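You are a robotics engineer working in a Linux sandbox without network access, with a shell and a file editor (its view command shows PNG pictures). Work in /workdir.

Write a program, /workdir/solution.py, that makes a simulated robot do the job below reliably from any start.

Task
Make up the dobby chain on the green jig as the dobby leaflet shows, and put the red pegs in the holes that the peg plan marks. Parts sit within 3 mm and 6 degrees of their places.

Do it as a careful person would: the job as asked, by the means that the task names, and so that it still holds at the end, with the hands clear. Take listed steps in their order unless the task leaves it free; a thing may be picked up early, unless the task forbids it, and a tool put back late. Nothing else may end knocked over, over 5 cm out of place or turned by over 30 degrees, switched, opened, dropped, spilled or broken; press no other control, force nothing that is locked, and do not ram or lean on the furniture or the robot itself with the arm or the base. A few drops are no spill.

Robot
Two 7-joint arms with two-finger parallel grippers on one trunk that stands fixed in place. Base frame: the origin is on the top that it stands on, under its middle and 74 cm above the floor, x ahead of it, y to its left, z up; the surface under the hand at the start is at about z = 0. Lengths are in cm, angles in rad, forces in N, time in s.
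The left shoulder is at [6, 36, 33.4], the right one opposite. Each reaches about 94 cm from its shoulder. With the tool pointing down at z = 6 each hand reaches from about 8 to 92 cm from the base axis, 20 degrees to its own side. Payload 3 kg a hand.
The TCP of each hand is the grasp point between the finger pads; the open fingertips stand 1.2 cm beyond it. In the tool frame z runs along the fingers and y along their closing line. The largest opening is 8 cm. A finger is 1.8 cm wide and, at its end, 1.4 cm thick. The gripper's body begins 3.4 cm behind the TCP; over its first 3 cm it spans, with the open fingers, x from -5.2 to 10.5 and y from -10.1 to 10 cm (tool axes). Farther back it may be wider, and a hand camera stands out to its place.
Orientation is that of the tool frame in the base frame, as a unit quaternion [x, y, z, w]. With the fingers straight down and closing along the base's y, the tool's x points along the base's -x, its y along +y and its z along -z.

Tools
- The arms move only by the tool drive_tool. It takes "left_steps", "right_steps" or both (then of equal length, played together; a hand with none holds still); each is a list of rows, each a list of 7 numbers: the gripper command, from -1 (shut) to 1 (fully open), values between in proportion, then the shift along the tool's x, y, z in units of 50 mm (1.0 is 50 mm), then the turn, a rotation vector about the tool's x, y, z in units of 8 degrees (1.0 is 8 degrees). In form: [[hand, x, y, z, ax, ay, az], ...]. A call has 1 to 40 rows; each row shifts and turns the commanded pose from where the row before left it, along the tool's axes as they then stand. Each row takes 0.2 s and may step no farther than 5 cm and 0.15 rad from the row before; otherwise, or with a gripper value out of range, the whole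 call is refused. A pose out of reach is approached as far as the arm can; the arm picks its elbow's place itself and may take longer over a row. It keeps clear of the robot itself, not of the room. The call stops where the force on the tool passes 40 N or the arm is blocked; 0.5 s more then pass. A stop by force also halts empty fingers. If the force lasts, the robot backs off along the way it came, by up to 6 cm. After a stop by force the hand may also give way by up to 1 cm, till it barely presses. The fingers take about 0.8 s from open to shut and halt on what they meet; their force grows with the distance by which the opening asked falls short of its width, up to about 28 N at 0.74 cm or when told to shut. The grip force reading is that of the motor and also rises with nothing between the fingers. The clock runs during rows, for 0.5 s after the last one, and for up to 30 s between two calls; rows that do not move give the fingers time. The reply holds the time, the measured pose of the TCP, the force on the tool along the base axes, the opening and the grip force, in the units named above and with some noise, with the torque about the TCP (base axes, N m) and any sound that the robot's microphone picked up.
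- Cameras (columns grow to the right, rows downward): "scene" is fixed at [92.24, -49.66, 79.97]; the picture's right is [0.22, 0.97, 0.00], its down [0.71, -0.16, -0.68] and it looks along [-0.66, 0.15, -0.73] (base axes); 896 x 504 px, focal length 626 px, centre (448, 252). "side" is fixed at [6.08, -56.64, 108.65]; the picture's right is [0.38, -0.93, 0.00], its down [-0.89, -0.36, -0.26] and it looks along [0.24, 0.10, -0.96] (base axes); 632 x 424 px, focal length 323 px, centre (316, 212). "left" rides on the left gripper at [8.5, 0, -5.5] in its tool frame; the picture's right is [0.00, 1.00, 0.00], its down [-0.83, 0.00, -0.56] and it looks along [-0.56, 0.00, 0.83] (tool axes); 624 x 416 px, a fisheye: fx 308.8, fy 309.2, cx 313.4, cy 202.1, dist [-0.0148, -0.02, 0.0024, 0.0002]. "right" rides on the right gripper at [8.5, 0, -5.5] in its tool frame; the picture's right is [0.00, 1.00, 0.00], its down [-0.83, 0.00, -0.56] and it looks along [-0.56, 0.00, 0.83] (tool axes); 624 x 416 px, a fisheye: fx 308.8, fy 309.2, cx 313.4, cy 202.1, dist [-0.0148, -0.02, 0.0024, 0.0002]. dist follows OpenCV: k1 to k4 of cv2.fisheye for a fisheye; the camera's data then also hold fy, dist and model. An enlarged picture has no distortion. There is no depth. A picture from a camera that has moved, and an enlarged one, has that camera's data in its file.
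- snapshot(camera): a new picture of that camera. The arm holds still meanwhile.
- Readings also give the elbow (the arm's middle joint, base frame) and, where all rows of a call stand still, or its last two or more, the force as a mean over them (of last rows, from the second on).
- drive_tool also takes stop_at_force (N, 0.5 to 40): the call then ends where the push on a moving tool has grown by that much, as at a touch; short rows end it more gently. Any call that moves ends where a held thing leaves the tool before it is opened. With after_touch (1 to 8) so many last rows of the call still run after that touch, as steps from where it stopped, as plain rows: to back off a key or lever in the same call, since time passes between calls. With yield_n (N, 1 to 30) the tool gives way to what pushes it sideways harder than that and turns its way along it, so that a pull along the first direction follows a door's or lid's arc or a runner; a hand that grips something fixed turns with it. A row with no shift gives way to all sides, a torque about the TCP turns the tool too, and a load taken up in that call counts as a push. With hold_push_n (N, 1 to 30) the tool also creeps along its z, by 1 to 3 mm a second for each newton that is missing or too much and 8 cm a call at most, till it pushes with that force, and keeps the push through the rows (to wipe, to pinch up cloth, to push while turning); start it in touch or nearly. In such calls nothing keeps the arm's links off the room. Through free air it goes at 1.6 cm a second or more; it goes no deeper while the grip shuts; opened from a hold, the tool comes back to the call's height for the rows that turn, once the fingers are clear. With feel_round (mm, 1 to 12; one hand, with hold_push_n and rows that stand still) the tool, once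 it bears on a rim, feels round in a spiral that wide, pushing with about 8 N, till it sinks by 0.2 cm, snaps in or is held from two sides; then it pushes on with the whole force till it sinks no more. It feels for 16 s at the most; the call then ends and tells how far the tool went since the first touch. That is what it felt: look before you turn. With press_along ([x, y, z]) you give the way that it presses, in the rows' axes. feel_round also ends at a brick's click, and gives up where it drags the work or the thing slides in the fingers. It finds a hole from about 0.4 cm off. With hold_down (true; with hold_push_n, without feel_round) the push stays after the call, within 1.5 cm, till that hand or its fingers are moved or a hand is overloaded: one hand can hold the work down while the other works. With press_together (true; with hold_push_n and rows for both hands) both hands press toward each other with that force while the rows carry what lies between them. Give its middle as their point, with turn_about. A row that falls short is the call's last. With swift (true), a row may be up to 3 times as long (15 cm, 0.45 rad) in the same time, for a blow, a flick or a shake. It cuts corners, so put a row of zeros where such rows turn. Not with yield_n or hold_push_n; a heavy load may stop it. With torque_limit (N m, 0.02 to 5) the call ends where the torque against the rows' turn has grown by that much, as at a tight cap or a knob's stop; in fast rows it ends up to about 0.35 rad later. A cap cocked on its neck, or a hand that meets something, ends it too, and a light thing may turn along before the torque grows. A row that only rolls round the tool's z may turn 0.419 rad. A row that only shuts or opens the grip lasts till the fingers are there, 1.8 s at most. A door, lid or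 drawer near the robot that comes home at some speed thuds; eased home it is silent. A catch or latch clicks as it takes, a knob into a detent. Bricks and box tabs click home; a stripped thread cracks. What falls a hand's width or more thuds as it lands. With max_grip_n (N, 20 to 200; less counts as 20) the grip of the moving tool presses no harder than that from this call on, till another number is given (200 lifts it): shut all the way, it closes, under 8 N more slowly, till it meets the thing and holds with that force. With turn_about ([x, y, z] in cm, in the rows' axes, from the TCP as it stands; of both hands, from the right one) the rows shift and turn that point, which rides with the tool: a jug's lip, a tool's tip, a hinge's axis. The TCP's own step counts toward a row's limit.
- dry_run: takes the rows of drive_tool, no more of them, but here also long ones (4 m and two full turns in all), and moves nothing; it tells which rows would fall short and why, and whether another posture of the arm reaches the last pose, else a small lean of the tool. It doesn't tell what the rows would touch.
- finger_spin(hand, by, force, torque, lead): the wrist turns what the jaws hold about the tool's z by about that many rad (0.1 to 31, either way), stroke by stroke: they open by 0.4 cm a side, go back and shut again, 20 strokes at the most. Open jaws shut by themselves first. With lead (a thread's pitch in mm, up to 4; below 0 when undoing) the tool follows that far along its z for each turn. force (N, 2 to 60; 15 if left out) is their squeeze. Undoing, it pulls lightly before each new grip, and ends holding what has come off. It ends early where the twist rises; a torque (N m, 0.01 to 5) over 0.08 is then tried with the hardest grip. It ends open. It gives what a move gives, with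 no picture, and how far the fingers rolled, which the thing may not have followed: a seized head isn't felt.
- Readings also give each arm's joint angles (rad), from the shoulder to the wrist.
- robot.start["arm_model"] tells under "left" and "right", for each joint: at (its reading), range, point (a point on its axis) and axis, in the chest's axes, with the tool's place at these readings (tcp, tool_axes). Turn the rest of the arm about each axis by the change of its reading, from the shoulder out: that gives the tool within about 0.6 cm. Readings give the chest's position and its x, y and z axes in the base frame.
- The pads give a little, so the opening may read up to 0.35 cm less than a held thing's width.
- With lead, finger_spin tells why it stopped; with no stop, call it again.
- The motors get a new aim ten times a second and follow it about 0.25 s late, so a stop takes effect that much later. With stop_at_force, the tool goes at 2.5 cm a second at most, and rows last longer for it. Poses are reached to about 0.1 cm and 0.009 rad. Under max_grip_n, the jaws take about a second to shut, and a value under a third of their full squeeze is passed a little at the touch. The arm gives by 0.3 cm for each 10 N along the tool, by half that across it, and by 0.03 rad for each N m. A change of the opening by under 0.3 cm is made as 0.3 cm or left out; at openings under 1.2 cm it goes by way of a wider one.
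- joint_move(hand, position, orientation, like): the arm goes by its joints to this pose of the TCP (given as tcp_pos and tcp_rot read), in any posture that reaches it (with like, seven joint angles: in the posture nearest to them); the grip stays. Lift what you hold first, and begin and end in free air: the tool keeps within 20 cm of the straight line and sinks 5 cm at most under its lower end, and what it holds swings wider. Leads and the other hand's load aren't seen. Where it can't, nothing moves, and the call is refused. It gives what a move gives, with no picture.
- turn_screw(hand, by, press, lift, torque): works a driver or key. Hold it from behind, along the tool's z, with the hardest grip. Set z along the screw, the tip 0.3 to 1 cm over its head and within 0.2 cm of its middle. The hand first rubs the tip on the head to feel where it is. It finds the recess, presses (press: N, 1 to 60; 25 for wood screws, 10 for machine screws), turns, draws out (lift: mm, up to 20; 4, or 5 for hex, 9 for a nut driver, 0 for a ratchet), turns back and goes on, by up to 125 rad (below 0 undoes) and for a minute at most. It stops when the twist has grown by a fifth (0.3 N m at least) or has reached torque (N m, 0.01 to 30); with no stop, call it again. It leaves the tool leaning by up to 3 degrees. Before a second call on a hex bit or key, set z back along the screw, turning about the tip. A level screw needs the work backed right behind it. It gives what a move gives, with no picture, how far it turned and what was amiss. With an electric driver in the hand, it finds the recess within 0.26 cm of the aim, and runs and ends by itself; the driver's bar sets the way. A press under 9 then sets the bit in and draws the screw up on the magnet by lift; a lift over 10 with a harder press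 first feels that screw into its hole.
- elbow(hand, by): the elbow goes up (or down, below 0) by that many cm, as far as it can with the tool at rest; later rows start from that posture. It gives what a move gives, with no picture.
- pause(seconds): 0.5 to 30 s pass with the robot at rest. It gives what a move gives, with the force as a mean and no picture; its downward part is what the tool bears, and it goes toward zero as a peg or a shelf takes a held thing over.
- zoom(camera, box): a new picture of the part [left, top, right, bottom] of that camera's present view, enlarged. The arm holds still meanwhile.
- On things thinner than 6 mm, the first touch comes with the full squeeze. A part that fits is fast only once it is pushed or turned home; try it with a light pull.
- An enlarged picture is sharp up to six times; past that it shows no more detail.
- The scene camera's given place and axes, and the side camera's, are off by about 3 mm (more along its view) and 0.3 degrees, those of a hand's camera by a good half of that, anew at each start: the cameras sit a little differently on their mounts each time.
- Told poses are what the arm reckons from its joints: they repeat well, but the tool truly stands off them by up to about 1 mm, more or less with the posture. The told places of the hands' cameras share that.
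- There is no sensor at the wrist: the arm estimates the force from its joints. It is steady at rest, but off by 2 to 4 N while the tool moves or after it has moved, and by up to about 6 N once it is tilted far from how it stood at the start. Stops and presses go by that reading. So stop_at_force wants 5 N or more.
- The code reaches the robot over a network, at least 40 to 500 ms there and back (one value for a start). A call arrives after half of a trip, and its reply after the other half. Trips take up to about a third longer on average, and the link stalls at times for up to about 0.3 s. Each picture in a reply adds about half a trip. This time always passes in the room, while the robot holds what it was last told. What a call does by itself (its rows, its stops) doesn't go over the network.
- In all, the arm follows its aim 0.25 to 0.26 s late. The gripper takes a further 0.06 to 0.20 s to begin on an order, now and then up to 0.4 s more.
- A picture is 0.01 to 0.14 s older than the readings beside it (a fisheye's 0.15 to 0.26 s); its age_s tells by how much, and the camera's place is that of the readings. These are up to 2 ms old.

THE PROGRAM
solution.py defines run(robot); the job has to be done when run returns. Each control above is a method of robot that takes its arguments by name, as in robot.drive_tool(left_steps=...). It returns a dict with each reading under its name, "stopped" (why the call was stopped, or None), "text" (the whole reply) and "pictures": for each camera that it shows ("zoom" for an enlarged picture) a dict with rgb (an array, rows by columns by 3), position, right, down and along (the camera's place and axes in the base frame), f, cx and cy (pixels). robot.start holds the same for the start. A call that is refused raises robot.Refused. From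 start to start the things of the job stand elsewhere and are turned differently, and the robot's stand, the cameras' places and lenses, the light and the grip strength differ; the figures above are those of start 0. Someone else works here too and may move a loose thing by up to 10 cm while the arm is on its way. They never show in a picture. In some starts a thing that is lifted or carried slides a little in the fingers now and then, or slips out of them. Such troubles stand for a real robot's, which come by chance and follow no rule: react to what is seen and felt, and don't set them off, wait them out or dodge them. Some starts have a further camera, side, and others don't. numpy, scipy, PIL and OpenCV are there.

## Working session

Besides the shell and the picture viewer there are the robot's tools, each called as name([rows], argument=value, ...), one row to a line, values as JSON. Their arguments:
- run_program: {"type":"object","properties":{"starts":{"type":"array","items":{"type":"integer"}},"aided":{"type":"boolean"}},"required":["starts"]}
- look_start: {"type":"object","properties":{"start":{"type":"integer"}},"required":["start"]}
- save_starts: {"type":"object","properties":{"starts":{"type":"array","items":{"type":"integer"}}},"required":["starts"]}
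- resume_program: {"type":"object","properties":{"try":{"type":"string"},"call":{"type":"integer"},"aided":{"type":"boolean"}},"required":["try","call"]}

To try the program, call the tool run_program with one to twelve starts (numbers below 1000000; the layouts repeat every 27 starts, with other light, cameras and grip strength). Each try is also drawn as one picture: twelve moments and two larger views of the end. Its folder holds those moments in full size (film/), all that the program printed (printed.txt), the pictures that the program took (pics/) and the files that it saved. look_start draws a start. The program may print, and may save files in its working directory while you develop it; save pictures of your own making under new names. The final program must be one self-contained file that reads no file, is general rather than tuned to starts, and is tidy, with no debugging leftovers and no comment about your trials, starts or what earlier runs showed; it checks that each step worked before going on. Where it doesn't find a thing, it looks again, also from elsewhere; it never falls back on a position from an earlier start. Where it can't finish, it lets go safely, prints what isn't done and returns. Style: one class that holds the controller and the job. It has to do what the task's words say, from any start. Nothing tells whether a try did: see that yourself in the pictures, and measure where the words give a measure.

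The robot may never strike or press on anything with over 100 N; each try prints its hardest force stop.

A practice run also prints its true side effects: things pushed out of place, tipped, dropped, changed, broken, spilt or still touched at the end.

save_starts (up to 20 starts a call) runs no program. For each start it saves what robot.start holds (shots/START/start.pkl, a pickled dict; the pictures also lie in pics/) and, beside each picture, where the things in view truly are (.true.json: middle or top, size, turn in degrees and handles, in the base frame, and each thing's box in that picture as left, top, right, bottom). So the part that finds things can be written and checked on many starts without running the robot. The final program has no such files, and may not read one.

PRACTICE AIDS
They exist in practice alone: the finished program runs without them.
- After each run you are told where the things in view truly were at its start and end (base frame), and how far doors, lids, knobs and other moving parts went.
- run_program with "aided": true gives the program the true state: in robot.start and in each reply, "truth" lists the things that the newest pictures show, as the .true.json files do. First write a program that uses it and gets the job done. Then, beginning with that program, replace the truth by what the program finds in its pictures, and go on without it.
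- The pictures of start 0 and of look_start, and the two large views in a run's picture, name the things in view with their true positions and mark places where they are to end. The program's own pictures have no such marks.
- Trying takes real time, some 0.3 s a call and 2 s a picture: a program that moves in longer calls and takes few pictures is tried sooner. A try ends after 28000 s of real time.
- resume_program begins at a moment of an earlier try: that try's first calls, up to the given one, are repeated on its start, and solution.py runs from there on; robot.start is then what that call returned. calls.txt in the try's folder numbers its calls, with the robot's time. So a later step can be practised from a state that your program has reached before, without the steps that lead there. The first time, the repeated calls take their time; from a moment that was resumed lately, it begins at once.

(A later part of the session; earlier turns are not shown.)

run_program(starts=[27,28,29,30,31,32,34,35,36,37,39,49], aided=true)

```text
start 27: the program ran to its end; ended at 2328 s after 1452 calls; force stops 0; side effects: none; picture: runs/028_start27/film.png
truly, at the start (base frame, cm): dobby lag middle [30.5, -15.0, 0.9], turned 3.0 degrees; dobby lag middle [29.1, -8.2, 0.9], turned 3.0 degrees; dobby lag middle [37.7, -3.0, 0.9], turned 0.0 degrees; dobby lag middle [19.4, 4.1, 0.9], turned 10.0 degrees; brass link middle [19.9, -67.0, 1.1], turned -160.0 degrees; brass link middle [20.1, -42.8, 1.1], turned -33.0 degrees; brass link middle [46.6, -66.7, 1.1], turned 80.0 degrees; brass link middle [17.7, -51.8, 1.1], turned 53.0 degrees; brass link middle [14.9, -64.7, 1.1], turned -19.0 degrees; brass link middle [28.3, -77.2, 1.1], turned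 118.0 degrees; dobby peg middle [26.5, -48.4, 1.8], turned -122.0 degrees; dobby peg middle [18.4, -32.4, 0.6], turned 94.0 degrees; dobby peg middle [43.8, -45.4, 1.8], turned 15.0 degrees; dobby peg middle [48.0, -42.0, 1.8], turned 132.0 degrees; dobby peg middle [48.1, -76.0, 1.8], turned -118.0 degrees; dobby peg middle [26.9, -82.0, 1.8], turned 27.0 degrees
truly, at the end (base frame, cm): dobby lag middle [35.7, -33.0, 2.7], turned -90.0 degrees; dobby lag middle [31.3, -32.9, 2.7], turned -90.0 degrees; dobby lag middle [40.1, -33.0, 2.7], turned 90.0 degrees; dobby lag middle [26.9, -33.0, 2.7], turned 90.0 degrees; brass link middle [29.1, -23.4, 3.4], turned -89.0 degrees; brass link middle [29.1, -43.3, 4.2], turned -87.0 degrees; brass link middle [33.4, -42.6, 3.4], turned 88.0 degrees; brass link middle [37.9, -42.7, 3.4], turned 90.0 degrees; brass link middle [37.9, -23.5, 3.4], turned 91.0 degrees; brass link middle [33.4, -23.4, 3.4], turned 88.0 degrees; dobby peg middle [40.1, -26.0, 4.0], turned -47.0 degrees; dobby peg middle [38.8, 28.7, 0.6], turned -86.0 degrees; dobby peg middle [40.1, -34.4, 4.0], turned 30.0 degrees; dobby peg middle [26.8, -26.0, 4.0], turned 162.0 degrees; dobby peg middle [31.2, -28.7, 4.0], turned -88.0 degrees; dobby peg middle [31.2, -31.5, 4.0], turned 27.0 degrees
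Setback: a lag slipped out of the left hand.
Setback: a link does not sit in its place.
Setback: no loose peg is to be seen.
Setback: no loose peg is to be seen.
Setback: no loose peg is to be seen.
Setback: no loose peg is to be seen.
Setback: no loose peg is to be seen.
Setback: no loose peg is to be seen.
Setback: no loose peg is to be seen.
Setback: no loose peg is to be seen.
Not done, still to be placed: 1 peg(s)
calls 1452 time 2328.0 cpu 494 stops [(270, 'stopped in row 3 (left hand): the held thing left ')] feel_round:2 refused:8 no route:0 ] hand_over:0 ] nudge done:0 ] survey done:10

start 28: the program ran to its end; ended at 1317 s after 886 calls; force stops 0; side effects: none; picture: runs/028_start28/film.png
truly, at the start (base frame, cm): dobby lag middle [28.5, 24.2, 0.9], turned 10.0 degrees; dobby lag middle [32.4, 31.6, 0.9], turned 6.0 degrees; dobby lag middle [33.5, 37.2, 0.9], turned 0.0 degrees; dobby lag middle [23.6, 43.2, 0.9], turned -175.0 degrees; brass link middle [19.8, -2.4, 0.6], turned 32.0 degrees; brass link middle [27.0, -37.1, 1.1], turned -58.0 degrees; brass link middle [30.9, -32.5, 1.1], turned -94.0 degrees; brass link middle [31.5, -7.4, 0.6], turned 29.0 degrees; brass link middle [50.9, -24.3, 1.1], turned -41.0 degrees; brass link middle [51.0, -4.8, 1.1], turned 179.0 degrees; dobby peg middle [41.7, -7.8, 0.6], turned -4.0 degrees; dobby peg middle [44.3, 1.0, 1.8], turned -56.0 degrees; dobby peg middle [15.1, 6.9, 1.8], turned 131.0 degrees; dobby peg middle [8.4, -8.8, 1.8], turned 136.0 degrees; dobby peg middle [16.4, -5.6, 1.8], turned 104.0 degrees; dobby peg middle [47.1, 4.7, 1.8], turned -4.0 degrees
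truly, at the end (base frame, cm): dobby lag middle [40.1, 7.0, 2.7], turned 90.0 degrees; dobby lag middle [31.3, 7.0, 2.7], turned -90.0 degrees; dobby lag middle [35.7, 6.9, 2.7], turned -90.0 degrees; dobby lag middle [26.9, 6.9, 2.7], turned 90.0 degrees; brass link middle [29.1, 16.5, 3.4], turned 90.0 degrees; brass link middle [37.9, -2.7, 3.4], turned 91.0 degrees; brass link middle [29.1, -2.6, 3.4], turned -88.0 degrees; brass link middle [33.5, 16.5, 3.4], turned -90.0 degrees; brass link middle [33.5, -2.6, 3.4], turned -91.0 degrees; brass link middle [37.9, 16.6, 3.4], turned -89.0 degrees; dobby peg middle [26.9, 13.9, 4.0], turned -148.0 degrees; dobby peg middle [40.1, 5.7, 4.0], turned -116.0 degrees; dobby peg middle [26.8, 11.1, 4.0], turned 116.0 degrees; dobby peg middle [31.2, 8.4, 4.0], turned -164.0 degrees; dobby peg middle [26.8, 2.8, 4.0], turned 119.0 degrees; dobby peg middle [40.1, 14.1, 4.0], turned -34.0 degrees
The chain is made up and pegged.
calls 886 time 1317.2 cpu 143 stops [] feel_round:3 refused:2 no route:0 ] hand_over:3 ] nudge done:0 ] survey done:2

start 29: the program ran to its end; ended at 3271 s after 1731 calls; force stops 0; side effects: none; picture: runs/028_start29/film.png
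truly, at the start (base frame, cm): dobby lag middle [34.3, 24.9, 0.9], turned 0.0 degrees; dobby lag middle [33.3, 29.9, 0.9], turned 0.0 degrees; dobby lag middle [35.8, 34.6, 0.9], turned -2.0 degrees; dobby lag middle [22.6, 43.3, 0.9], turned -171.0 degrees; brass link middle [36.8, -42.0, 1.1], turned 138.0 degrees; brass link middle [49.7, -19.1, 1.1], turned 1.0 degrees; brass link middle [31.1, -34.7, 1.1], turned 148.0 degrees; brass link middle [6.7, -13.2, 1.1], turned -36.0 degrees; brass link middle [26.0, -39.8, 1.1], turned -21.0 degrees; brass link middle [43.5, -7.4, 1.1], turned 65.0 degrees; dobby peg middle [12.1, -23.0, 1.8], turned 84.0 degrees; dobby peg middle [9.8, 2.4, 1.8], turned 73.0 degrees; dobby peg middle [21.4, 13.1, 1.8], turned -164.0 degrees; dobby peg middle [25.2, -34.2, 1.8], turned 26.0 degrees; dobby peg middle [20.5, -8.6, 1.8], turned 140.0 degrees; dobby peg middle [48.6, 1.0, 1.8], turned -43.0 degrees
truly, at the end (base frame, cm): dobby lag middle [40.1, 7.0, 2.7], turned -90.0 degrees; dobby lag middle [35.7, 7.0, 2.7], turned -90.0 degrees; dobby lag middle [26.9, 7.0, 2.7], turned 90.0 degrees; dobby lag middle [31.3, 7.0, 2.7], turned 90.0 degrees; brass link middle [37.9, -2.5, 3.4], turned 90.0 degrees; brass link middle [29.0, -2.6, 3.4], turned 90.0 degrees; brass link middle [33.5, 16.6, 3.4], turned -90.0 degrees; brass link middle [37.9, 16.6, 3.4], turned 91.0 degrees; brass link middle [29.1, 16.7, 3.4], turned 90.0 degrees; brass link middle [33.4, -2.6, 3.4], turned 92.0 degrees; dobby peg middle [40.1, 5.6, 4.0], turned 159.0 degrees; dobby peg middle [26.8, 11.2, 4.0], turned 72.0 degrees; dobby peg middle [31.3, 11.2, 4.0], turned -150.0 degrees; dobby peg middle [35.7, 0.1, 4.0], turned 88.0 degrees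; dobby peg middle [35.7, 8.5, 4.0], turned 155.0 degrees; dobby peg middle [26.8, 2.9, 4.0], turned -87.0 degrees
Setback: the left arm was stopped on its way.
Setback: the right hand was stopped on its way.
Setback: a link slipped out of the left hand.
Setback: a peg slipped out of the left hand.
Setback: a peg slipped out of the right hand.
Setback: a peg does not sit in its place.
Setback: a lag slipped out of the right hand.
The chain is made up and pegged.
calls 1731 time 3270.6 cpu 549 stops [(182, 'stopped (left hand): the held thing left the tool;'), (546, 'stopped in row 4 (left hand): the held thing left '), (736, 'stopped in row 5 (left hand): the held thing left ')] feel_round:5 refused:2 no route:0 ] hand_over:4 ] nudge done:1 ] survey done:9

start 30: the program ran to its end; ended at 1981 s after 1177 calls; force stops 0; side effects: none; picture: runs/028_start30/film.png
truly, at the start (base frame, cm): dobby lag middle [27.5, 29.4, 0.9], turned 167.0 degrees; dobby lag middle [31.2, 36.4, 0.9], turned 1.0 degrees; dobby lag middle [32.5, 41.4, 0.9], turned -3.0 degrees; dobby lag middle [26.3, 48.4, 0.9], turned 0.0 degrees; brass link middle [24.0, -34.8, 1.1], turned -106.0 degrees; brass link middle [13.0, -13.3, 1.1], turned 16.0 degrees; brass link middle [30.7, -31.8, 1.1], turned -173.0 degrees; brass link middle [40.1, 0.5, 1.1], turned -83.0 degrees; brass link middle [42.6, -31.3, 1.1], turned 48.0 degrees; brass link middle [45.1, 4.3, 1.1], turned 176.0 degrees; dobby peg middle [34.2, -15.6, 0.6], turned -78.0 degrees; dobby peg middle [43.2, 20.7, 1.8], turned -147.0 degrees; dobby peg middle [32.6, -3.9, 1.8], turned 19.0 degrees; dobby peg middle [10.3, -20.4, 1.8], turned -2.0 degrees; dobby peg middle [40.9, 15.1, 0.6], turned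 85.0 degrees; dobby peg middle [16.3, 11.1, 1.8], turned -14.0 degrees
truly, at the end (base frame, cm): dobby lag middle [35.1, 12.1, 2.7], turned 90.0 degrees; dobby lag middle [30.7, 11.9, 2.7], turned -90.0 degrees; dobby lag middle [26.3, 12.0, 2.7], turned -90.0 degrees; dobby lag middle [21.9, 11.9, 2.7], turned -90.0 degrees; brass link middle [32.9, 2.4, 3.4], turned -90.0 degrees; brass link middle [28.5, 21.6, 3.4], turned -90.0 degrees; brass link middle [24.0, 2.4, 3.4], turned 90.0 degrees; brass link middle [28.5, 2.4, 3.4], turned -90.0 degrees; brass link middle [32.9, 21.6, 3.4], turned 91.0 degrees; brass link middle [24.0, 21.6, 3.4], turned -90.0 degrees; dobby peg middle [34.2, -15.6, 0.6], turned -78.0 degrees; dobby peg middle [30.6, 13.3, 4.0], turned -117.0 degrees; dobby peg middle [30.6, 10.5, 4.0], turned 34.0 degrees; dobby peg middle [35.0, 19.1, 4.0], turned 27.0 degrees; dobby peg middle [26.3, 16.2, 4.0], turned -163.0 degrees; dobby peg middle [21.9, 7.7, 4.0], turned -13.0 degrees
Setback: a link slipped out of the left hand.
Setback: no way was found to take hold of a link.
Setback: no way was found to take hold of a peg.
Setback: no way was found to take hold of a peg.
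Setback: no way was found to take hold of a peg.
Setback: no way was found to take hold of a peg.
Setback: no way was found to take hold of a peg.
Setback: no way was found to take hold of a peg.
Setback: no way was found to take hold of a peg.
Setback: no way was found to take hold of a peg.
Not done, still to be placed: 1 peg(s)
calls 1177 time 1981.3 cpu 753 stops [(406, 'stopped in row 4 (left hand): the held thing left ')] feel_round:2 refused:3 no route:0 ] hand_over:2 ] nudge done:0 ] survey done:10

start 31: the program ran to its end; ended at 1356 s after 958 calls; force stops 0; side effects: none; picture: runs/028_start31/film.png
truly, at the start (base frame, cm): dobby lag middle [47.2, -34.9, 0.9], turned 98.0 degrees; dobby lag middle [39.8, -12.3, 0.9], turned 23.0 degrees; dobby lag middle [33.5, -2.8, 0.9], turned 0.0 degrees; dobby lag middle [10.9, -11.2, 0.9], turned 177.0 degrees; brass link middle [24.9, -76.5, 1.1], turned -173.0 degrees; brass link middle [13.8, -54.1, 1.1], turned 86.0 degrees; brass link middle [37.0, -75.6, 1.1], turned -114.0 degrees; brass link middle [18.6, -44.6, 1.1], turned -154.0 degrees; brass link middle [46.5, -74.0, 1.1], turned 137.0 degrees; brass link middle [37.1, -49.0, 1.1], turned 92.0 degrees; dobby peg middle [13.7, -66.4, 1.8], turned 50.0 degrees; dobby peg middle [25.4, -48.7, 1.8], turned -92.0 degrees; dobby peg middle [17.0, -22.9, 1.8], turned 76.0 degrees; dobby peg middle [20.5, -24.2, 1.8], turned -105.0 degrees; dobby peg middle [46.4, -62.7, 1.8], turned -48.0 degrees; dobby peg middle [30.5, -73.9, 1.8], turned -123.0 degrees
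truly, at the end (base frame, cm): dobby lag middle [35.7, -33.1, 2.7], turned 90.0 degrees; dobby lag middle [40.1, -33.0, 2.7], turned 90.0 degrees; dobby lag middle [31.3, -33.0, 2.7], turned -90.0 degrees; dobby lag middle [26.9, -33.0, 2.7], turned -90.0 degrees; brass link middle [33.4, -23.4, 3.4], turned -91.0 degrees; brass link middle [37.9, -42.6, 3.4], turned 90.0 degrees; brass link middle [29.0, -23.4, 3.4], turned -88.0 degrees; brass link middle [37.9, -23.5, 3.4], turned -89.0 degrees; brass link middle [33.4, -42.5, 3.4], turned 88.0 degrees; brass link middle [29.0, -42.6, 3.4], turned -88.0 degrees; dobby peg middle [40.1, -34.4, 4.0], turned 125.0 degrees; dobby peg middle [35.6, -34.5, 4.0], turned 13.0 degrees; dobby peg middle [40.1, -26.0, 4.0], turned 91.0 degrees; dobby peg middle [26.8, -28.9, 4.0], turned -90.0 degrees; dobby peg middle [31.2, -31.5, 4.0], turned -93.0 degrees; dobby peg middle [31.2, -28.7, 4.0], turned -78.0 degrees
Setback: a lag is not to be seen in its slot.
The chain is made up and pegged.
calls 958 time 1356.4 cpu 179 stops [] feel_round:5 refused:7 no route:0 ] hand_over:2 ] nudge done:0 ] survey done:3

start 32: the program ran to its end; ended at 1253 s after 853 calls; force stops 0; side effects: none; picture: runs/028_start32/film.png
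truly, at the start (base frame, cm): dobby lag middle [36.4, 27.6, 0.9], turned -16.0 degrees; dobby lag middle [29.8, 36.6, 0.9], turned -8.0 degrees; dobby lag middle [33.0, 42.5, 0.9], turned 1.0 degrees; dobby lag middle [24.8, 47.8, 0.9], turned -5.0 degrees; brass link middle [9.7, 1.2, 1.1], turned 0.0 degrees; brass link middle [25.6, -31.8, 1.1], turned -87.0 degrees; brass link middle [44.3, 8.0, 1.1], turned -158.0 degrees; brass link middle [48.5, -10.0, 1.1], turned 150.0 degrees; brass link middle [46.5, -2.3, 1.1], turned 129.0 degrees; brass link middle [18.4, -2.4, 1.1], turned 144.0 degrees; dobby peg middle [39.6, -1.3, 1.8], turned 40.0 degrees; dobby peg middle [5.9, -6.2, 1.8], turned 88.0 degrees; dobby peg middle [26.4, -1.4, 1.8], turned 159.0 degrees; dobby peg middle [5.1, -12.1, 1.8], turned -94.0 degrees; dobby peg middle [15.1, 4.7, 1.8], turned 104.0 degrees; dobby peg middle [12.4, -18.7, 1.8], turned -6.0 degrees
truly, at the end (base frame, cm): dobby lag middle [40.1, 12.0, 2.7], turned -90.0 degrees; dobby lag middle [31.3, 12.0, 2.7], turned -90.0 degrees; dobby lag middle [26.9, 12.0, 2.7], turned -90.0 degrees; dobby lag middle [35.7, 12.0, 2.7], turned -90.0 degrees; brass link middle [29.1, 21.5, 3.4], turned 90.0 degrees; brass link middle [37.8, 21.6, 3.4], turned -91.0 degrees; brass link middle [33.5, 21.6, 3.4], turned -90.0 degrees; brass link middle [37.9, 2.4, 3.4], turned -90.0 degrees; brass link middle [33.5, 2.4, 3.4], turned 90.0 degrees; brass link middle [29.0, 2.4, 3.4], turned -90.0 degrees; dobby peg middle [26.9, 16.1, 4.0], turned 25.0 degrees; dobby peg middle [35.6, 5.1, 4.0], turned -136.0 degrees; dobby peg middle [26.8, 19.0, 4.0], turned 144.0 degrees; dobby peg middle [31.2, 13.4, 4.0], turned -94.0 degrees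; dobby peg middle [31.2, 16.2, 4.0], turned 89.0 degrees; dobby peg middle [40.0, 10.6, 4.0], turned 54.0 degrees
Setback: the left hand was stopped on its way.
Setback: the left hand closed on 0.0 cm instead of a link.
The chain is made up and pegged.
calls 853 time 1253.4 cpu 199 stops [] feel_round:5 refused:0 no route:0 ] hand_over:1 ] nudge done:0 ] survey done:4

start 34: the program ran to its end; ended at 1153 s after 816 calls; force stops 0; side effects: none; picture: runs/028_start34/film.png
truly, at the start (base frame, cm): dobby lag middle [33.9, 25.0, 0.9], turned -1.0 degrees; dobby lag middle [38.6, 31.4, 0.9], turned 5.0 degrees; dobby lag middle [33.5, 37.2, 0.9], turned 0.0 degrees; dobby lag middle [26.1, 43.3, 0.9], turned 9.0 degrees; brass link middle [16.0, 0.3, 1.1], turned 127.0 degrees; brass link middle [47.8, -9.5, 1.1], turned 16.0 degrees; brass link middle [37.8, -39.4, 1.1], turned -92.0 degrees; brass link middle [52.9, -34.2, 1.1], turned -7.0 degrees; brass link middle [41.5, -7.4, 1.1], turned 145.0 degrees; brass link middle [29.2, -37.0, 1.1], turned 128.0 degrees; dobby peg middle [13.3, -8.7, 1.8], turned 55.0 degrees; dobby peg middle [49.6, -22.1, 1.8], turned -96.0 degrees; dobby peg middle [43.7, 8.5, 1.8], turned -40.0 degrees; dobby peg middle [30.9, -8.1, 1.8], turned 153.0 degrees; dobby peg middle [12.7, -25.3, 0.6], turned -33.0 degrees; dobby peg middle [18.8, -20.8, 1.8], turned -24.0 degrees
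truly, at the end (base frame, cm): dobby lag middle [40.1, 7.0, 2.7], turned 90.0 degrees; dobby lag middle [31.3, 7.0, 2.7], turned -90.0 degrees; dobby lag middle [26.9, 7.0, 2.7], turned -90.0 degrees; dobby lag middle [35.7, 7.0, 2.7], turned -90.0 degrees; brass link middle [37.9, 16.6, 3.4], turned -91.0 degrees; brass link middle [33.5, 16.7, 3.4], turned -90.0 degrees; brass link middle [33.5, -2.5, 3.4], turned -90.0 degrees; brass link middle [29.0, -2.6, 3.4], turned -89.0 degrees; brass link middle [37.9, -2.6, 3.4], turned 89.0 degrees; brass link middle [29.0, 16.6, 3.4], turned 91.0 degrees; dobby peg middle [40.0, 14.0, 4.0], turned 101.0 degrees; dobby peg middle [26.8, 11.1, 4.0], turned -51.0 degrees; dobby peg middle [35.6, 5.7, 4.0], turned -69.0 degrees; dobby peg middle [26.9, 2.8, 4.0], turned 153.0 degrees; dobby peg middle [40.1, 5.6, 4.0], turned -167.0 degrees; dobby peg middle [35.6, 8.5, 4.0], turned -7.0 degrees
The chain is made up and pegged.
calls 816 time 1152.9 cpu 118 stops [] feel_round:3 refused:0 no route:0 ] hand_over:2 ] nudge done:0 ] survey done:2

start 35: the program ran to its end; ended at 2169 s after 1279 calls; force stops 0; side effects: none; picture: runs/028_start35/film.png
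truly, at the start (base frame, cm): dobby lag middle [35.8, 25.1, 0.9], turned 1.0 degrees; dobby lag middle [35.3, 32.1, 0.9], turned 1.0 degrees; dobby lag middle [36.2, 36.9, 0.9], turned -1.0 degrees; dobby lag middle [36.9, 45.7, 0.9], turned 5.0 degrees; brass link middle [40.1, -36.7, 1.1], turned -55.0 degrees; brass link middle [16.7, 6.0, 1.1], turned -168.0 degrees; brass link middle [43.0, -21.6, 1.1], turned 85.0 degrees; brass link middle [13.0, -10.4, 1.1], turned 24.0 degrees; brass link middle [12.0, -23.4, 1.1], turned -166.0 degrees; brass link middle [33.5, -37.3, 1.1], turned 98.0 degrees; dobby peg middle [18.8, 14.8, 0.6], turned -92.0 degrees; dobby peg middle [17.0, -18.4, 1.8], turned 57.0 degrees; dobby peg middle [45.0, -1.1, 0.6], turned 83.0 degrees; dobby peg middle [46.1, 7.2, 1.8], turned 137.0 degrees; dobby peg middle [50.0, 1.7, 1.8], turned 5.0 degrees; dobby peg middle [14.9, -28.5, 1.8], turned -140.0 degrees
truly, at the end (base frame, cm): dobby lag middle [35.7, 6.9, 2.7], turned -90.0 degrees; dobby lag middle [40.1, 7.0, 2.7], turned -90.0 degrees; dobby lag middle [31.3, 7.0, 2.7], turned -90.0 degrees; dobby lag middle [26.9, 7.0, 2.7], turned -90.0 degrees; brass link middle [29.1, 16.6, 3.4], turned 91.0 degrees; brass link middle [33.5, 16.6, 3.4], turned 89.0 degrees; brass link middle [29.1, -2.6, 3.4], turned 91.0 degrees; brass link middle [37.8, 16.5, 3.4], turned -89.0 degrees; brass link middle [37.8, -2.7, 3.4], turned 90.0 degrees; brass link middle [33.4, -2.6, 3.4], turned 89.0 degrees; dobby peg middle [40.1, 5.6, 4.0], turned -139.0 degrees; dobby peg middle [40.0, 14.0, 4.0], turned 102.0 degrees; dobby peg middle [26.9, 11.2, 4.0], turned 101.0 degrees; dobby peg middle [35.6, 8.3, 4.0], turned 152.0 degrees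; dobby peg middle [31.3, 11.2, 4.0], turned 50.0 degrees; dobby peg middle [15.9, -30.7, 0.6], turned -156.0 degrees
Setback: a link would not go into its place.
Setback: a link slipped out of the right hand.
Setback: no way was found to take hold of a peg.
Setback: no way was found to take hold of a peg.
Setback: no way was found to take hold of a peg.
Setback: no way was found to take hold of a peg.
Setback: no way was found to take hold of a peg.
Setback: no way was found to take hold of a peg.
Setback: no way was found to take hold of a peg.
Setback: no way was found to take hold of a peg.
Not done, still to be placed: 1 peg(s)
calls 1279 time 2169.4 cpu 491 stops [(476, 'stopped in row 3 (right hand): the held thing left')] feel_round:8 refused:0 no route:0 ] hand_over:2 ] nudge done:1 ] survey done:10

start 36: the program ran to its end; ended at 2004 s after 1088 calls; force stops 0; side effects: none; picture: runs/028_start36/film.png
truly, at the start (base frame, cm): dobby lag middle [22.8, -16.3, 0.9], turned 20.0 degrees; dobby lag middle [37.6, -7.2, 0.9], turned 0.0 degrees; dobby lag middle [33.5, -2.8, 0.9], turned 0.0 degrees; dobby lag middle [31.6, 5.4, 0.9], turned 2.0 degrees; brass link middle [46.1, -40.4, 1.1], turned -19.0 degrees; brass link middle [49.8, -68.8, 1.1], turned -9.0 degrees; brass link middle [31.8, -75.3, 1.1], turned 7.0 degrees; brass link middle [33.5, -49.4, 1.1], turned 54.0 degrees; brass link middle [23.7, -59.6, 1.1], turned 88.0 degrees; brass link middle [44.7, -46.7, 1.1], turned 127.0 degrees; dobby peg middle [13.6, -53.4, 1.8], turned 3.0 degrees; dobby peg middle [13.9, -49.1, 1.8], turned -36.0 degrees; dobby peg middle [35.4, -79.9, 1.8], turned -42.0 degrees; dobby peg middle [28.5, -46.2, 1.8], turned -23.0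 degrees; dobby peg middle [49.8, -43.8, 1.8], turned 6.0 degrees; dobby peg middle [25.9, -76.1, 1.8], turned 128.0 degrees
truly, at the end (base frame, cm): dobby lag middle [35.7, -33.0, 2.7], turned 90.0 degrees; dobby lag middle [31.3, -33.0, 2.7], turned -90.0 degrees; dobby lag middle [40.1, -33.0, 2.7], turned -90.0 degrees; dobby lag middle [26.9, -33.0, 2.7], turned -90.0 degrees; brass link middle [33.5, -23.5, 3.4], turned 90.0 degrees; brass link middle [29.1, -23.4, 3.4], turned -91.0 degrees; brass link middle [37.8, -42.6, 3.4], turned 91.0 degrees; brass link middle [29.1, -42.6, 3.4], turned 89.0 degrees; brass link middle [33.4, -42.7, 3.4], turned -90.0 degrees; brass link middle [37.9, -23.5, 3.4], turned 91.0 degrees; dobby peg middle [40.1, -34.4, 4.0], turned 63.0 degrees; dobby peg middle [31.3, -28.9, 4.0], turned 70.0 degrees; dobby peg middle [26.9, -37.2, 4.0], turned -26.0 degrees; dobby peg middle [40.1, -26.0, 4.0], turned 67.0 degrees; dobby peg middle [26.9, -28.7, 4.0], turned -53.0 degrees; dobby peg middle [26.9, -26.0, 4.0], turned -142.0 degrees
Setback: a link slipped out of the right hand.
Setback: a link is no longer where it was seen.
Setback: a link slipped out of the left hand.
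The chain is made up and pegged.
calls 1088 time 2004.0 cpu 287 stops [(248, 'stopped in row 3 (right hand): the held thing left'), (612, 'stopped in row 3 (left hand): the held thing left ')] feel_round:3 refused:11 no route:0 ] hand_over:3 ] nudge done:0 ] survey done:5

start 37: the program ran to its end; ended at 1204 s after 773 calls; force stops 0; side effects: none; picture: runs/028_start37/film.png
truly, at the start (base frame, cm): dobby lag middle [37.9, 26.4, 0.9], turned 4.0 degrees; dobby lag middle [33.5, 31.6, 0.9], turned 0.0 degrees; dobby lag middle [30.8, 38.4, 0.9], turned -1.0 degrees; dobby lag middle [36.5, 43.3, 0.9], turned 0.0 degrees; brass link middle [46.5, -3.6, 1.1], turned 110.0 degrees; brass link middle [4.7, -19.3, 1.1], turned 157.0 degrees; brass link middle [31.2, -33.8, 1.1], turned -81.0 degrees; brass link middle [52.8, -36.6, 1.1], turned -160.0 degrees; brass link middle [20.5, -0.1, 1.1], turned 136.0 degrees; brass link middle [51.4, -22.7, 1.1], turned -155.0 degrees; dobby peg middle [8.9, -7.5, 1.8], turned 55.0 degrees; dobby peg middle [38.1, -34.5, 1.8], turned -139.0 degrees; dobby peg middle [48.3, 12.3, 1.8], turned 8.0 degrees; dobby peg middle [39.4, -43.2, 1.8], turned -67.0 degrees; dobby peg middle [13.7, 0.7, 1.8], turned -22.0 degrees; dobby peg middle [13.7, 13.0, 1.8], turned -13.0 degrees
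truly, at the end (base frame, cm): dobby lag middle [40.1, 7.0, 2.7], turned -90.0 degrees; dobby lag middle [26.9, 7.0, 2.7], turned -90.0 degrees; dobby lag middle [35.7, 7.0, 2.7], turned -90.0 degrees; dobby lag middle [31.3, 7.0, 2.7], turned -90.0 degrees; brass link middle [29.0, -2.7, 3.4], turned 90.0 degrees; brass link middle [33.5, -2.6, 3.4], turned -89.0 degrees; brass link middle [37.9, -2.6, 3.4], turned -91.0 degrees; brass link middle [33.4, 16.6, 3.4], turned -90.0 degrees; brass link middle [37.9, 16.6, 3.4], turned -91.0 degrees; brass link middle [29.0, 16.5, 3.4], turned -90.0 degrees; dobby peg middle [40.0, 14.0, 4.0], turned 130.0 degrees; dobby peg middle [31.3, 8.3, 4.0], turned -79.0 degrees; dobby peg middle [35.6, 5.7, 4.0], turned 38.0 degrees; dobby peg middle [26.8, 2.7, 4.0], turned -7.0 degrees; dobby peg middle [26.8, 11.2, 4.0], turned -112.0 degrees; dobby peg middle [35.6, 8.4, 4.0], turned -27.0 degrees
The chain is made up and pegged.
calls 773 time 1204.1 cpu 116 stops [] feel_round:1 refused:0 no route:0 ] hand_over:1 ] nudge done:0 ] survey done:2

start 39: the program ran to its end; ended at 2210 s after 1008 calls; force stops 0; side effects: none; picture: runs/028_start39/film.png
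truly, at the start (base frame, cm): dobby lag middle [32.3, 20.9, 0.9], turned -3.0 degrees; dobby lag middle [33.5, 26.6, 0.9], turned 2.0 degrees; dobby lag middle [34.0, 32.2, 0.9], turned 5.0 degrees; dobby lag middle [35.2, 39.5, 0.9], turned -3.0 degrees; brass link middle [5.0, -23.0, 1.1], turned -73.0 degrees; brass link middle [49.9, -33.9, 1.1], turned 8.0 degrees; brass link middle [16.8, -29.3, 1.1], turned -90.0 degrees; brass link middle [32.6, -42.0, 1.1], turned 163.0 degrees; brass link middle [8.2, -11.1, 1.1], turned 163.0 degrees; brass link middle [10.5, -23.9, 1.1], turned -139.0 degrees; dobby peg middle [48.6, -23.6, 1.8], turned 135.0 degrees; dobby peg middle [36.8, -10.9, 0.6], turned 89.0 degrees; dobby peg middle [18.2, -12.8, 1.8], turned -158.0 degrees; dobby peg middle [26.8, -12.5, 0.6], turned -2.0 degrees; dobby peg middle [44.3, -5.0, 1.8], turned 44.0 degrees; dobby peg middle [45.0, -1.4, 1.8], turned 109.0 degrees
truly, at the end (base frame, cm): dobby lag middle [26.9, 2.0, 2.7], turned 90.0 degrees; dobby lag middle [31.3, 2.0, 2.7], turned 90.0 degrees; dobby lag middle [35.7, 2.0, 2.7], turned 90.0 degrees; dobby lag middle [40.1, 2.0, 2.7], turned -90.0 degrees; brass link middle [29.1, -7.7, 3.4], turned 89.0 degrees; brass link middle [29.0, 11.5, 3.4], turned 89.0 degrees; brass link middle [33.5, 11.6, 3.4], turned -90.0 degrees; brass link middle [37.8, -7.6, 3.4], turned -89.0 degrees; brass link middle [37.8, 11.6, 3.4], turned -89.0 degrees; brass link middle [8.9, -26.6, 1.1], turned 36.0 degrees; dobby peg middle [48.6, -23.6, 1.8], turned 135.0 degrees; dobby peg middle [36.8, -10.9, 0.6], turned 89.0 degrees; dobby peg middle [18.2, -12.8, 1.8], turned -158.0 degrees; dobby peg middle [26.8, -12.5, 0.6], turned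 -2.0 degrees; dobby peg middle [44.3, -5.0, 1.8], turned 44.0 degrees; dobby peg middle [45.0, -1.4, 1.8], turned 109.0 degrees
Setback: the left hand closed on 0.0 cm instead of a link.
Setback: no way was found to take hold of a link.
Setback: no way was found to take hold of a link.
Setback: no way was found to take hold of a link.
Setback: no way was found to take hold of a link.
Setback: no way was found to take hold of a link.
Setback: no way was found to take hold of a link.
Setback: no way was found to take hold of a link.
Setback: no way was found to take hold of a link.
Not done, still to be placed: 1 link(s), 10 peg(s)
calls 1008 time 2209.5 cpu 484 stops [] feel_round:0 refused:2 no route:0 ] hand_over:1 ] nudge done:1 ] survey done:9

start 49: the program ran to its end; ended at 1631 s after 865 calls; force stops 0; side effects: none; picture: runs/028_start49/film.png
truly, at the start (base frame, cm): dobby lag middle [14.2, 17.9, 0.9], turned 49.0 degrees; dobby lag middle [40.2, 29.4, 0.9], turned 10.0 degrees; dobby lag middle [27.4, 37.6, 0.9], turned 0.0 degrees; dobby lag middle [35.5, 44.3, 0.9], turned -2.0 degrees; brass link middle [9.7, -0.7, 1.1], turned -33.0 degrees; brass link middle [11.8, -10.8, 1.1], turned -31.0 degrees; brass link middle [45.1, -32.5, 1.1], turned 11.0 degrees; brass link middle [28.9, -37.9, 1.1], turned -129.0 degrees; brass link middle [16.8, -7.2, 1.1], turned -10.0 degrees; brass link middle [46.2, -22.5, 1.1], turned 138.0 degrees; dobby peg middle [27.9, -8.3, 1.8], turned -116.0 degrees; dobby peg middle [14.0, 3.1, 1.8], turned -176.0 degrees; dobby peg middle [14.2, -0.1, 1.8], turned 31.0 degrees; dobby peg middle [47.4, -0.2, 1.8], turned 135.0 degrees; dobby peg middle [50.3, -3.6, 1.8], turned 16.0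 degrees; dobby peg middle [19.4, -31.5, 1.8], turned 131.0 degrees
truly, at the end (base frame, cm): dobby lag middle [40.1, 7.0, 2.7], turned 90.0 degrees; dobby lag middle [31.3, 7.0, 2.7], turned -90.0 degrees; dobby lag middle [26.9, 7.0, 2.7], turned -90.0 degrees; dobby lag middle [35.7, 7.0, 2.7], turned -90.0 degrees; brass link middle [37.9, -2.5, 3.4], turned -90.0 degrees; brass link middle [29.0, 16.6, 3.4], turned 91.0 degrees; brass link middle [33.5, -2.6, 3.4], turned 91.0 degrees; brass link middle [29.0, -2.6, 3.4], turned -89.0 degrees; brass link middle [33.4, 16.6, 3.4], turned 90.0 degrees; brass link middle [37.8, 16.6, 3.4], turned 90.0 degrees; dobby peg middle [40.0, 5.7, 4.0], turned -101.0 degrees; dobby peg middle [31.2, 11.3, 4.0], turned 168.0 degrees; dobby peg middle [26.8, 11.2, 4.0], turned 61.0 degrees; dobby peg middle [26.8, 2.8, 4.0], turned 119.0 degrees; dobby peg middle [35.6, 8.5, 4.0], turned -29.0 degrees; dobby peg middle [35.7, 0.1, 4.0], turned -139.0 degrees
Setback: a peg is no longer where it was seen.
The chain is made up and pegged.
calls 865 time 1630.6 cpu 171 stops [] feel_round:2 refused:1 no route:0 ] hand_over:2 ] nudge done:0 ] survey done:3
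```

```bash
cd /workdir && cat dev/ev.sh dev/lg.sh dev/sh.py dev/w1.py && grep '!!' runs/028_start27/dbg.txt | cut -c1-220
```

```text
# ev.sh run [from line] [n lines]: the events of a run
grep -E '^\[[0-9]+\] (nudge|inspect done|set_aside done|dislodge|pick [lr]|insert done|rest [lr]|hand_over|survey done|!!)|stopped' runs/$1/dbg.txt | grep -v -E "stop_at_force': 8.*force|!! no route" | sed -E 's/ +/ /g; s/done [0-9.]+s/done/; s/\[ /[/g; s/ \]/]/g' | tail -n +${2:-1} | head -${3:-60} | cut -c1-${4:-150}
#!/bin/bash
# lg.sh run from to : log lines between call numbers, without chatter
awk -v a=$2 -v b=$3 '/^\[/{n=substr($1,2)+0} n>=a&&n<=b' /workdir/runs/$1/dbg.txt | grep -v -E "^(left|right)_|\] (gauge|sight|pick) $" | sed -E 's/stopped in row ([0-9]+) \((left|right) hand\): the force on the tool changed.*/TOUCH r\1/; s/ +/ /g' | cut -c1-${4:-170}
# sh.py run n n n ... : pictures with the logged fits drawn (cyan result)
exec(open('/workdir/dev/d3.py').read())
ims=[]; name=None; sc=0.7; cols=3
for a in sys.argv[1:]:
    if '_' in a: name=a; continue
    if a[0]=='s': sc=float(a[1:]); continue
    if a[0]=='c': cols=int(a[1:]); continue
    n=int(a); v=view(name,n); im=v.rgb.copy()
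    for f in runlog(name).fits:
        if n in f.views: draw(v,f.result,model_of(f.name),im,boxes=f.boxes)
    cv2.putText(im,f'{name} {n}',(3,14),0,0.55,(255,255,0),1); ims.append(im)
save('/workdir/dev/v.png',ims,min(cols,len(ims)),sc)
# w1.py run: when things moved, by the truth logged with the pictures
exec(open('/workdir/dev/d3.py').read())
for name in sys.argv[1:]:
    seen={}
    for n,v in runlog(name).views.items():
        for t in v['truth']:
            if t['name'] not in ('dobby peg','brass link','dobby lag'): continue
            k=(t['name'],tuple(np.round(t['centre'],0))); c=np.array(t['centre'])
            k=next((j for j in seen if j[0]==t['name'] and np.linalg.norm(np.array(j[1])-c)<0.45),(t['name'],tuple(t['centre'])))
            seen.setdefault(k,[n,n,0]); seen[k][1]=n; seen[k][2]+=1
    for k,(a,b,m) in sorted(seen.items(),key=lambda e:(e[0][0],e[1][0])):
        if k[1][2]<2.4 and (a>60 or len(sys.argv)==2) and m>1 and k[0]==os.environ.get('K',k[0]): print(name,k,a,b)
[157] !! refused joint_move it found no way there; nothing moved [ 1.23 -0.08 -0.41  2.14 -0.76 -0.12  0.01] [ 0.7   1.    0.73  1.4  -0.31  1.02 -1.72]
[160] !! refused joint_move it found no way there; nothing moved [ 1.96  0.29 -1.06  2.71 -0.37  0.08  1.32] [ 1.18 -0.07 -0.35  2.15 -0.73 -0.12 -0.01]
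[273] !! gauge a lag slipped out of the left hand
[273] !! pick a lag slipped out of the left hand
[552] !! insert a link does not sit in its place
[818] !! refused joint_move it found no way there; nothing moved [-0.78  0.14  1.26  2.65  2.55 -0.43 -2.33] [-0.96  0.04  0.46  2.57  1.14  0.07 -1.51]
[849] !! refused joint_move it found no way there; nothing moved [-0.72 -0.01  1.07  2.65  2.53 -0.38 -1.33] [-0.81  0.12  0.42  2.52  1.3   0.07 -0.74]
[879] !! refused joint_move it found no way there; nothing moved [-0.98  0.02  1.66  2.74  2.62 -0.31 -2.61] [-0.01  0.07 -0.13  2.66  0.02  0.42 -0.15]
[881] !! refused joint_move it found no way there; nothing moved [-0.98  0.02  1.66  2.74  2.62 -0.31 -2.61] [-0.22  0.04  0.49  2.69  1.32  0.07 -1.38]
[911] !! refused joint_move it found no way there; nothing moved [-1.23  0.08  1.36  2.56  2.3  -0.4  -1.64] [-0.3   0.04  0.28  2.69 -0.03  0.41  0.  ]
[913] !! refused joint_move it found no way there; nothing moved [-1.23  0.08  1.36  2.56  2.3  -0.4  -1.64] [-0.68  0.06  0.72  2.62  1.14  0.01 -0.82]
```

View /workdir/runs/028_start27/film.png

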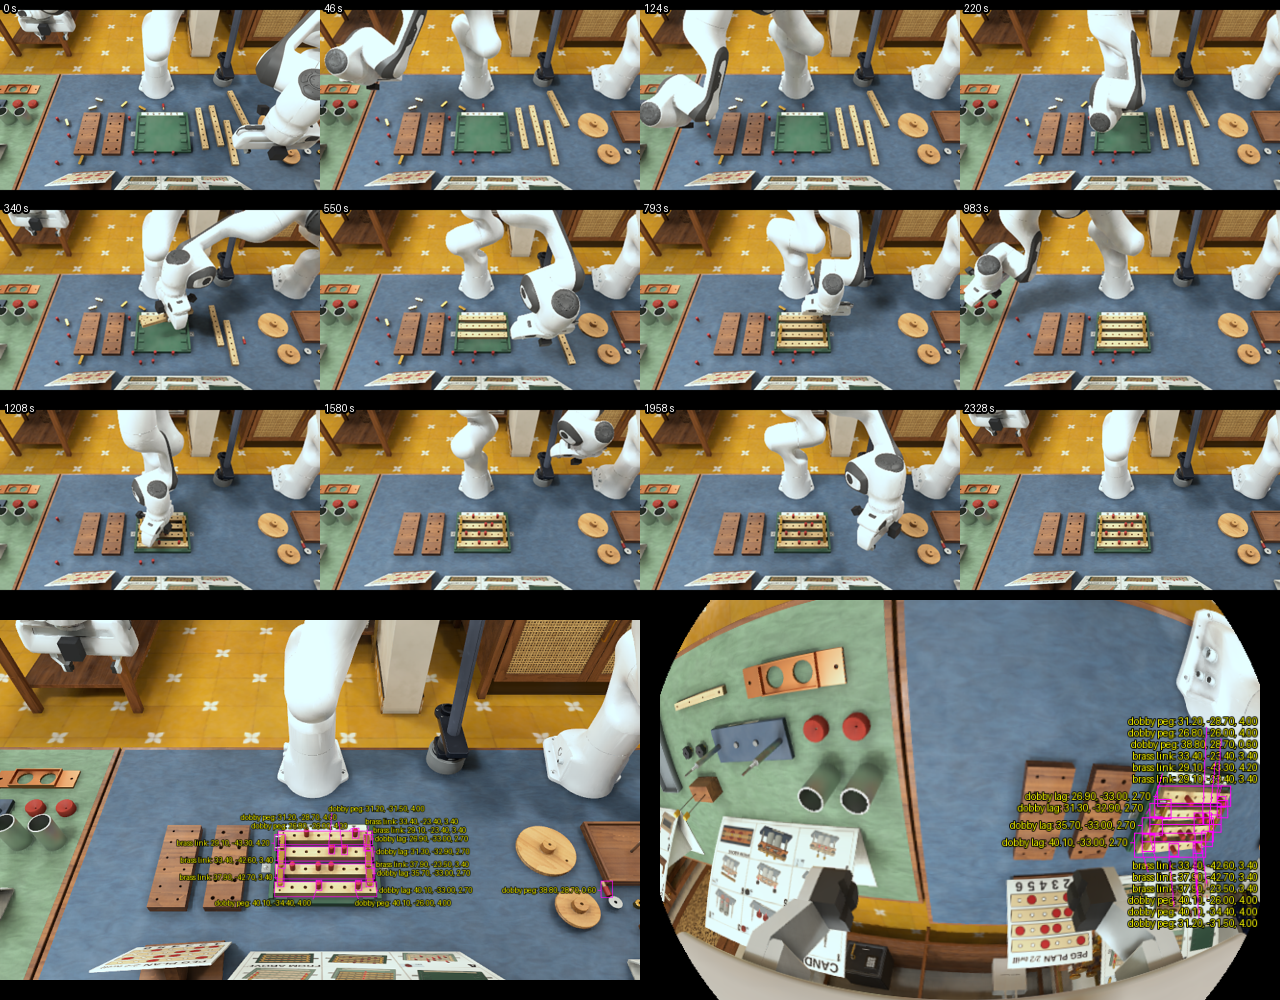

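```bash
cd /workdir && dev/ev.sh 028_start27 1 40 190; K='dobby peg' python3 dev/w1.py 028_start27
```

```text
[71] inspect done [14.95 -64.58 1.1] z[0. 0. 1.] yaw70.7 sure | err [0.05 0.12 0.] tyaw -19.0 ttilt 0
[80] inspect done [19.94 -66.87 1.1] z[0. 0. 1.] yaw110.5 sure | err [0.04 0.13 0.] tyaw -160.0 ttilt 0
[89] inspect done [28.4 -77.13 1.1] z[0. 0. 1.] yaw28.2 sure | err [0.1 0.07 0.] tyaw 118.0 ttilt 0
[105] inspect done [20.19 -42.69 1.1] z[0. 0. 1.] yaw56.6 sure | err [0.09 0.11 0.] tyaw -33.0 ttilt 0
[118] inspect done [17.77 -51.73 1.1] z[0. 0. 1.] yaw142.7 sure | err [0.07 0.07 0.] tyaw 53.0 ttilt 0
[127] inspect done [46.65 -66.62 1.1] z[0. 0. 1.] yaw169.8 sure | err [0.05 0.08 0.] tyaw 80.0 ttilt 0
[142] inspect done [18.53 -32.35 0.6] z[-1. -0.07 0.] yaw-176.3 sure | err [0.13 0.05 0.] tyaw 94.0 ttilt 90
[142] survey done 
[142] dislodge peg [18.53 -32.35 0.6] z[-1. -0.07 0.] yaw-176.3
[142] pick left w0.7 pitch110 gap0.80 tool [20.23 -32.24 1.58] z[-0.34 -0.02 -0.94] yaw3.7
[156] rest left
[157] !! refused joint_move it found no way there; nothing moved [1.23 -0.08 -0.41 2.14 -0.76 -0.12 0.01] [0.7 1. 0.73 1.4 -0.31 1.02 -1.72]
[160] !! refused joint_move it found no way there; nothing moved [1.96 0.29 -1.06 2.71 -0.37 0.08 1.32] [1.18 -0.07 -0.35 2.15 -0.73 -0.12 -0.01]
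[164] drive left 16 {'stop_at_force': 6} [35.08 3.24 1.62] w 0.57 F [0. 0.8 1.9] t 264.3 stopped in row 16 (left hand): the force on the tool changed by as much as was asked; the commanded p
[179] inspect done [36.97 3.34 0.6] z[1. 0.01 0.] yaw0.4 sure | err [0.07 0.04 0.] tyaw -90.0 ttilt 90
[179] set_aside done True
[179] dislodge done True
[179] pick left w2.6 pitch15 gap1.00 tool [19.45 4.13 2.39] z[-0.25 -0.05 -0.97] yaw10.5
[207] insert done True
[207] pick left w2.6 pitch0 gap1.00 tool [30.5 -14.9 2.2] z[0. 0. -1.] yaw-177.0
[234] insert done True
[234] pick left w2.6 pitch0 gap0.92 tool [29.04 -8.11 2.2] z[0. 0. -1.] yaw-176.6
[261] insert done True
[261] pick left w2.6 pitch0 gap1.00 tool [37.62 -2.97 2.2] z[0. 0. -1.] yaw-180.0
[270] drive left 3 [37.85 -3.01 6.06] w 0.0 F [-0.6 0.5 -1.7] t 405.0 stopped in row 3 (left hand): the held thing left the tool; the commanded pose is now the measured one
[273] !! gauge a lag slipped out of the left hand
[273] !! pick a lag slipped out of the left hand
[354] inspect done [15.35 -97.35 0.6] z[0.35 0.94 0.] yaw69.6 UNSURE GONE 
[354] survey done 
[354] pick right w2.6 pitch0 gap1.00 tool [37.34 2.71 2.2] z[0. 0. -1.] yaw-172.8
[383] insert done True
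[383] pick right w1.15 pitch30 gap1.00 tool [17.89 -51.82 2.97] z[-0.4 0.3 -0.87] yaw142.7
[416] insert done True
[416] pick right w1.15 pitch15 gap1.00 tool [14.93 -64.65 2.87] z[0.09 0.24 -0.97] yaw70.7
[438] drive right 4 {'feel_round': 4} [37.88 -23.53 5.53] w 1.08 F [-1.5 1.4 2.5] t 688.6 stopped in row 4 (right hand): it sank and bears again, or is held from two sides; the commanded pos
[444] insert done True
[444] pick right w1.15 pitch15 gap1.00 tool [28.46 -77.1 2.87] z[-0.23 -0.12 -0.97] yaw-151.8
[471] insert done True
[471] pick right w1.15 pitch15 gap1.00 tool [46.73 -66.63 2.87] z[-0.25 0.05 -0.97] yaw169.8
[497] insert done True
028_start27 ('dobby peg', (26.5, -48.4, 1.8)) 10 701
028_start27 ('dobby peg', (18.4, -32.4, 0.6)) 10 148
028_start27 ('dobby peg', (43.8, -45.4, 1.8)) 10 673
028_start27 ('dobby peg', (48.0, -42.0, 1.8)) 10 870
028_start27 ('dobby peg', (48.1, -76.0, 1.8)) 10 808
028_start27 ('dobby peg', (26.9, -82.0, 1.8)) 10 839
028_start27 ('dobby peg', (36.9, 3.3, 0.6)) 173 265
028_start27 ('dobby peg', (38.8, 28.7, 0.6)) 367 1450
```

```bash
cd /workdir && dev/lg.sh 028_start27 520 555 200 | head -70
```

```text
[520] drive right 2 [ 29.04 -23.33 11.7 ] w 1.59 F [-2.5 -1.4 0.6] t 794.3 
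[521] drive right 1 [ 29.04 -23.34 11.68] w 7.97 F [-2.6 -1.3 0.3] t 795.7 
[523] fit link q0.42 n89 moved [-0.02 -0.01 -0.07] [ 0. 0. -0.1] | err [ 0.04 0.09 -0.02] tyaw -91.0 ttilt 0
[523] insert done 0.3s True
[523] next_pick link
[523] next_pick done 1.0s [ 20.19 -42.69 1.1 ] z[0. 0. 1.] yaw56.6 right w4.0 pitch0 gap0.89 tool [ 20.55 -43.06 2.92] z[ 0.07 0.1 -0.99] yaw-33.4
[523] pick right w4.0 pitch0 gap0.89 tool [ 20.55 -43.06 2.92] z[ 0.07 0.1 -0.99] yaw-33.4
[524] joint right 0 [ 44.25 -40.29 15.85] w 7.97 F [-1.7 0.8 3.8] t 801.9 
[525] joint right 0 [ 24.32 -40.06 11.56] w 7.97 F [-1.1 -0.7 1.1] t 804.3 
[527] fit link q0.51 n141 moved [-0.12 -0.04 0. ] [0. 0. 0.1] | err [-0.03 0.06 0. ] tyaw -33.0 ttilt 0
[528] drive right 1 [ 24.33 -40.07 11.55] w 5.16 F [-1.1 -0.5 1. ] t 806.7 
[529] drive right 3 [ 20.42 -43.11 6.69] w 5.16 F [-2. 0.2 2.4] t 807.9 
[530] drive right 10 {'stop_at_force': 8} [ 20.5 -43.17 2.98] w 5.16 F [-1.7 1.7 3.1] t 810.5 
[531] drive right 1 [ 20.5 -43.16 2.99] w 3.92 F [-1.5 1.7 3.2] t 812.2 
[532] drive right 3 [ 20.35 -43.11 6.69] w 3.92 F [-2. 0.7 0.8] t 813.4 
[533] drive right 5 [ 24.37 -40.09 11.6 ] w 3.92 F [-1.2 0. 0.5] t 815.0 
[535] fit link q0.46 n140 moved [-0.12 -0.01 -0.03] [-5.5 2.12 -2.01] | err [-0.13 0.11 -0.03] tyaw -33.0 ttilt 0
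[535] gauge done 0.1s tool in part [-0.1 -0.74 1.9 ] z[ 0.1 0.03 -0.99] yaw-88.3
[535] insert [ 29.06 -42.55 3.4 ] right w4.0 pitch6 gap0.60 tool [ 28.96 -43.29 5.3 ] z[ 0.1 0.03 -0.99] yaw-88.3
[536] joint right 0 [ 43.43 -33.63 18.18] w 3.92 F [-2.8 1.2 1.7] t 819.7 
[537] joint right 0 [ 32.2 -44.3 11.73] w 3.92 F [-2.4 -0.3 0.6] t 821.9 
[539] fit link q0.53 n139 moved [-0.03 0.07 -0.04] [2.31 1.15 1.44] | err [-0.06 0.18 -0.04] tyaw -88.0 ttilt 2
[539] gauge done 0.0s tool in part [-0.13 -0.73 1.96] z[ 0.12 -0.02 -0.99] yaw-89.7
[539] fit top q0.50 n99 moved [-0.04 -0.03 0.11] [0. 0. 0.05] 
[539] fit top q0.70 n122 moved [-0.05 -0.06 0.09] [0. 0. 0.1] 
[539] sight done 0.1s target-place [-0.03 -0.04 0.1 ] held-target [ 3.22 -0.92 6.26]
[540] drive right 2 [ 28.9 -43.3 9.27] w 3.92 F [-0.7 0.5 0.4] t 824.4 
[541] drive right 4 {'stop_at_force': 10} [ 28.93 -43.38 7.44] w 3.92 F [-1.7 0.2 2.3] t 825.9 
[543] fit link q0.54 n137 moved [ 0.02 0.02 -0.03] [-0.41 0.53 0.66] | err [-0.02 0.26 -0.06] tyaw -90.0 ttilt 1
[543] gauge done 0.0s tool in part [-0.18 -0.76 1.98] z[ 0.13 -0.01 -0.99] yaw-90.4
[543] fit top q0.71 n118 moved [-0.01 -0.04 0.11] [0. 0. 0.12] 
[543] fit top q0.59 n129 moved [-0.02 -0.06 0.08] [0. 0. 0.09] 
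[543] sight done 0.1s target-place [ 0. -0.05 0.1 ] held-target [ 0.02 -0.03 1.94]
[544] drive right 3 {'stop_at_force': 8} [ 28.82 -43.27 6.94] w 3.92 F [-0.7 0.5 2.5] t 829.0 
[545] drive right 9 {'stop_at_force': 8} [ 28.87 -43.35 6.57] w 3.92 F [-1. 0.7 2.5] t 830.5 TOUCH r4
[546] drive right 4 {'feel_round': 4} [ 28.68 -43.64 5.69] w 3.92 F [-2.1 -1.7 4.8] t 839.0 stopped in row 4 (right hand): it sank and bears again, or is held from two sides; the commanded pose is now
[547] drive right 1 [ 28.67 -43.65 5.67] w 4.51 F [-3.2 -0.8 2. ] t 840.0 
[548] drive right 3 [ 28.64 -43.56 9.55] w 4.51 F [-1.9 0.1 0.5] t 841.7 
[549] drive right 3 [ 32.28 -44.42 11.63] w 4.51 F [-2.9 2.4 2.5] t 842.9 
[550] drive right 1 [ 32.27 -44.41 11.61] w 7.99 F [-2.9 2.6 2.4] t 844.2 
[552] fit link q0.07 n135 moved [-0.21 -0.15 -0.09] [ 0. 0. -0.35] | err [ 0.05 1.04 -0.6 ] tyaw -96.0 ttilt 52
[552] !! insert a link does not sit in its place
[552] survey 
[553] joint right 0 [ 52.73 -47.6 19.89] w 7.99 F [-2.2 0.8 -0.2] t 848.2 
[554] joint right 0 [ 37.53 -32.03 24.65] w 7.99 F [0.6 0.8 0.8] t 850.8 
```

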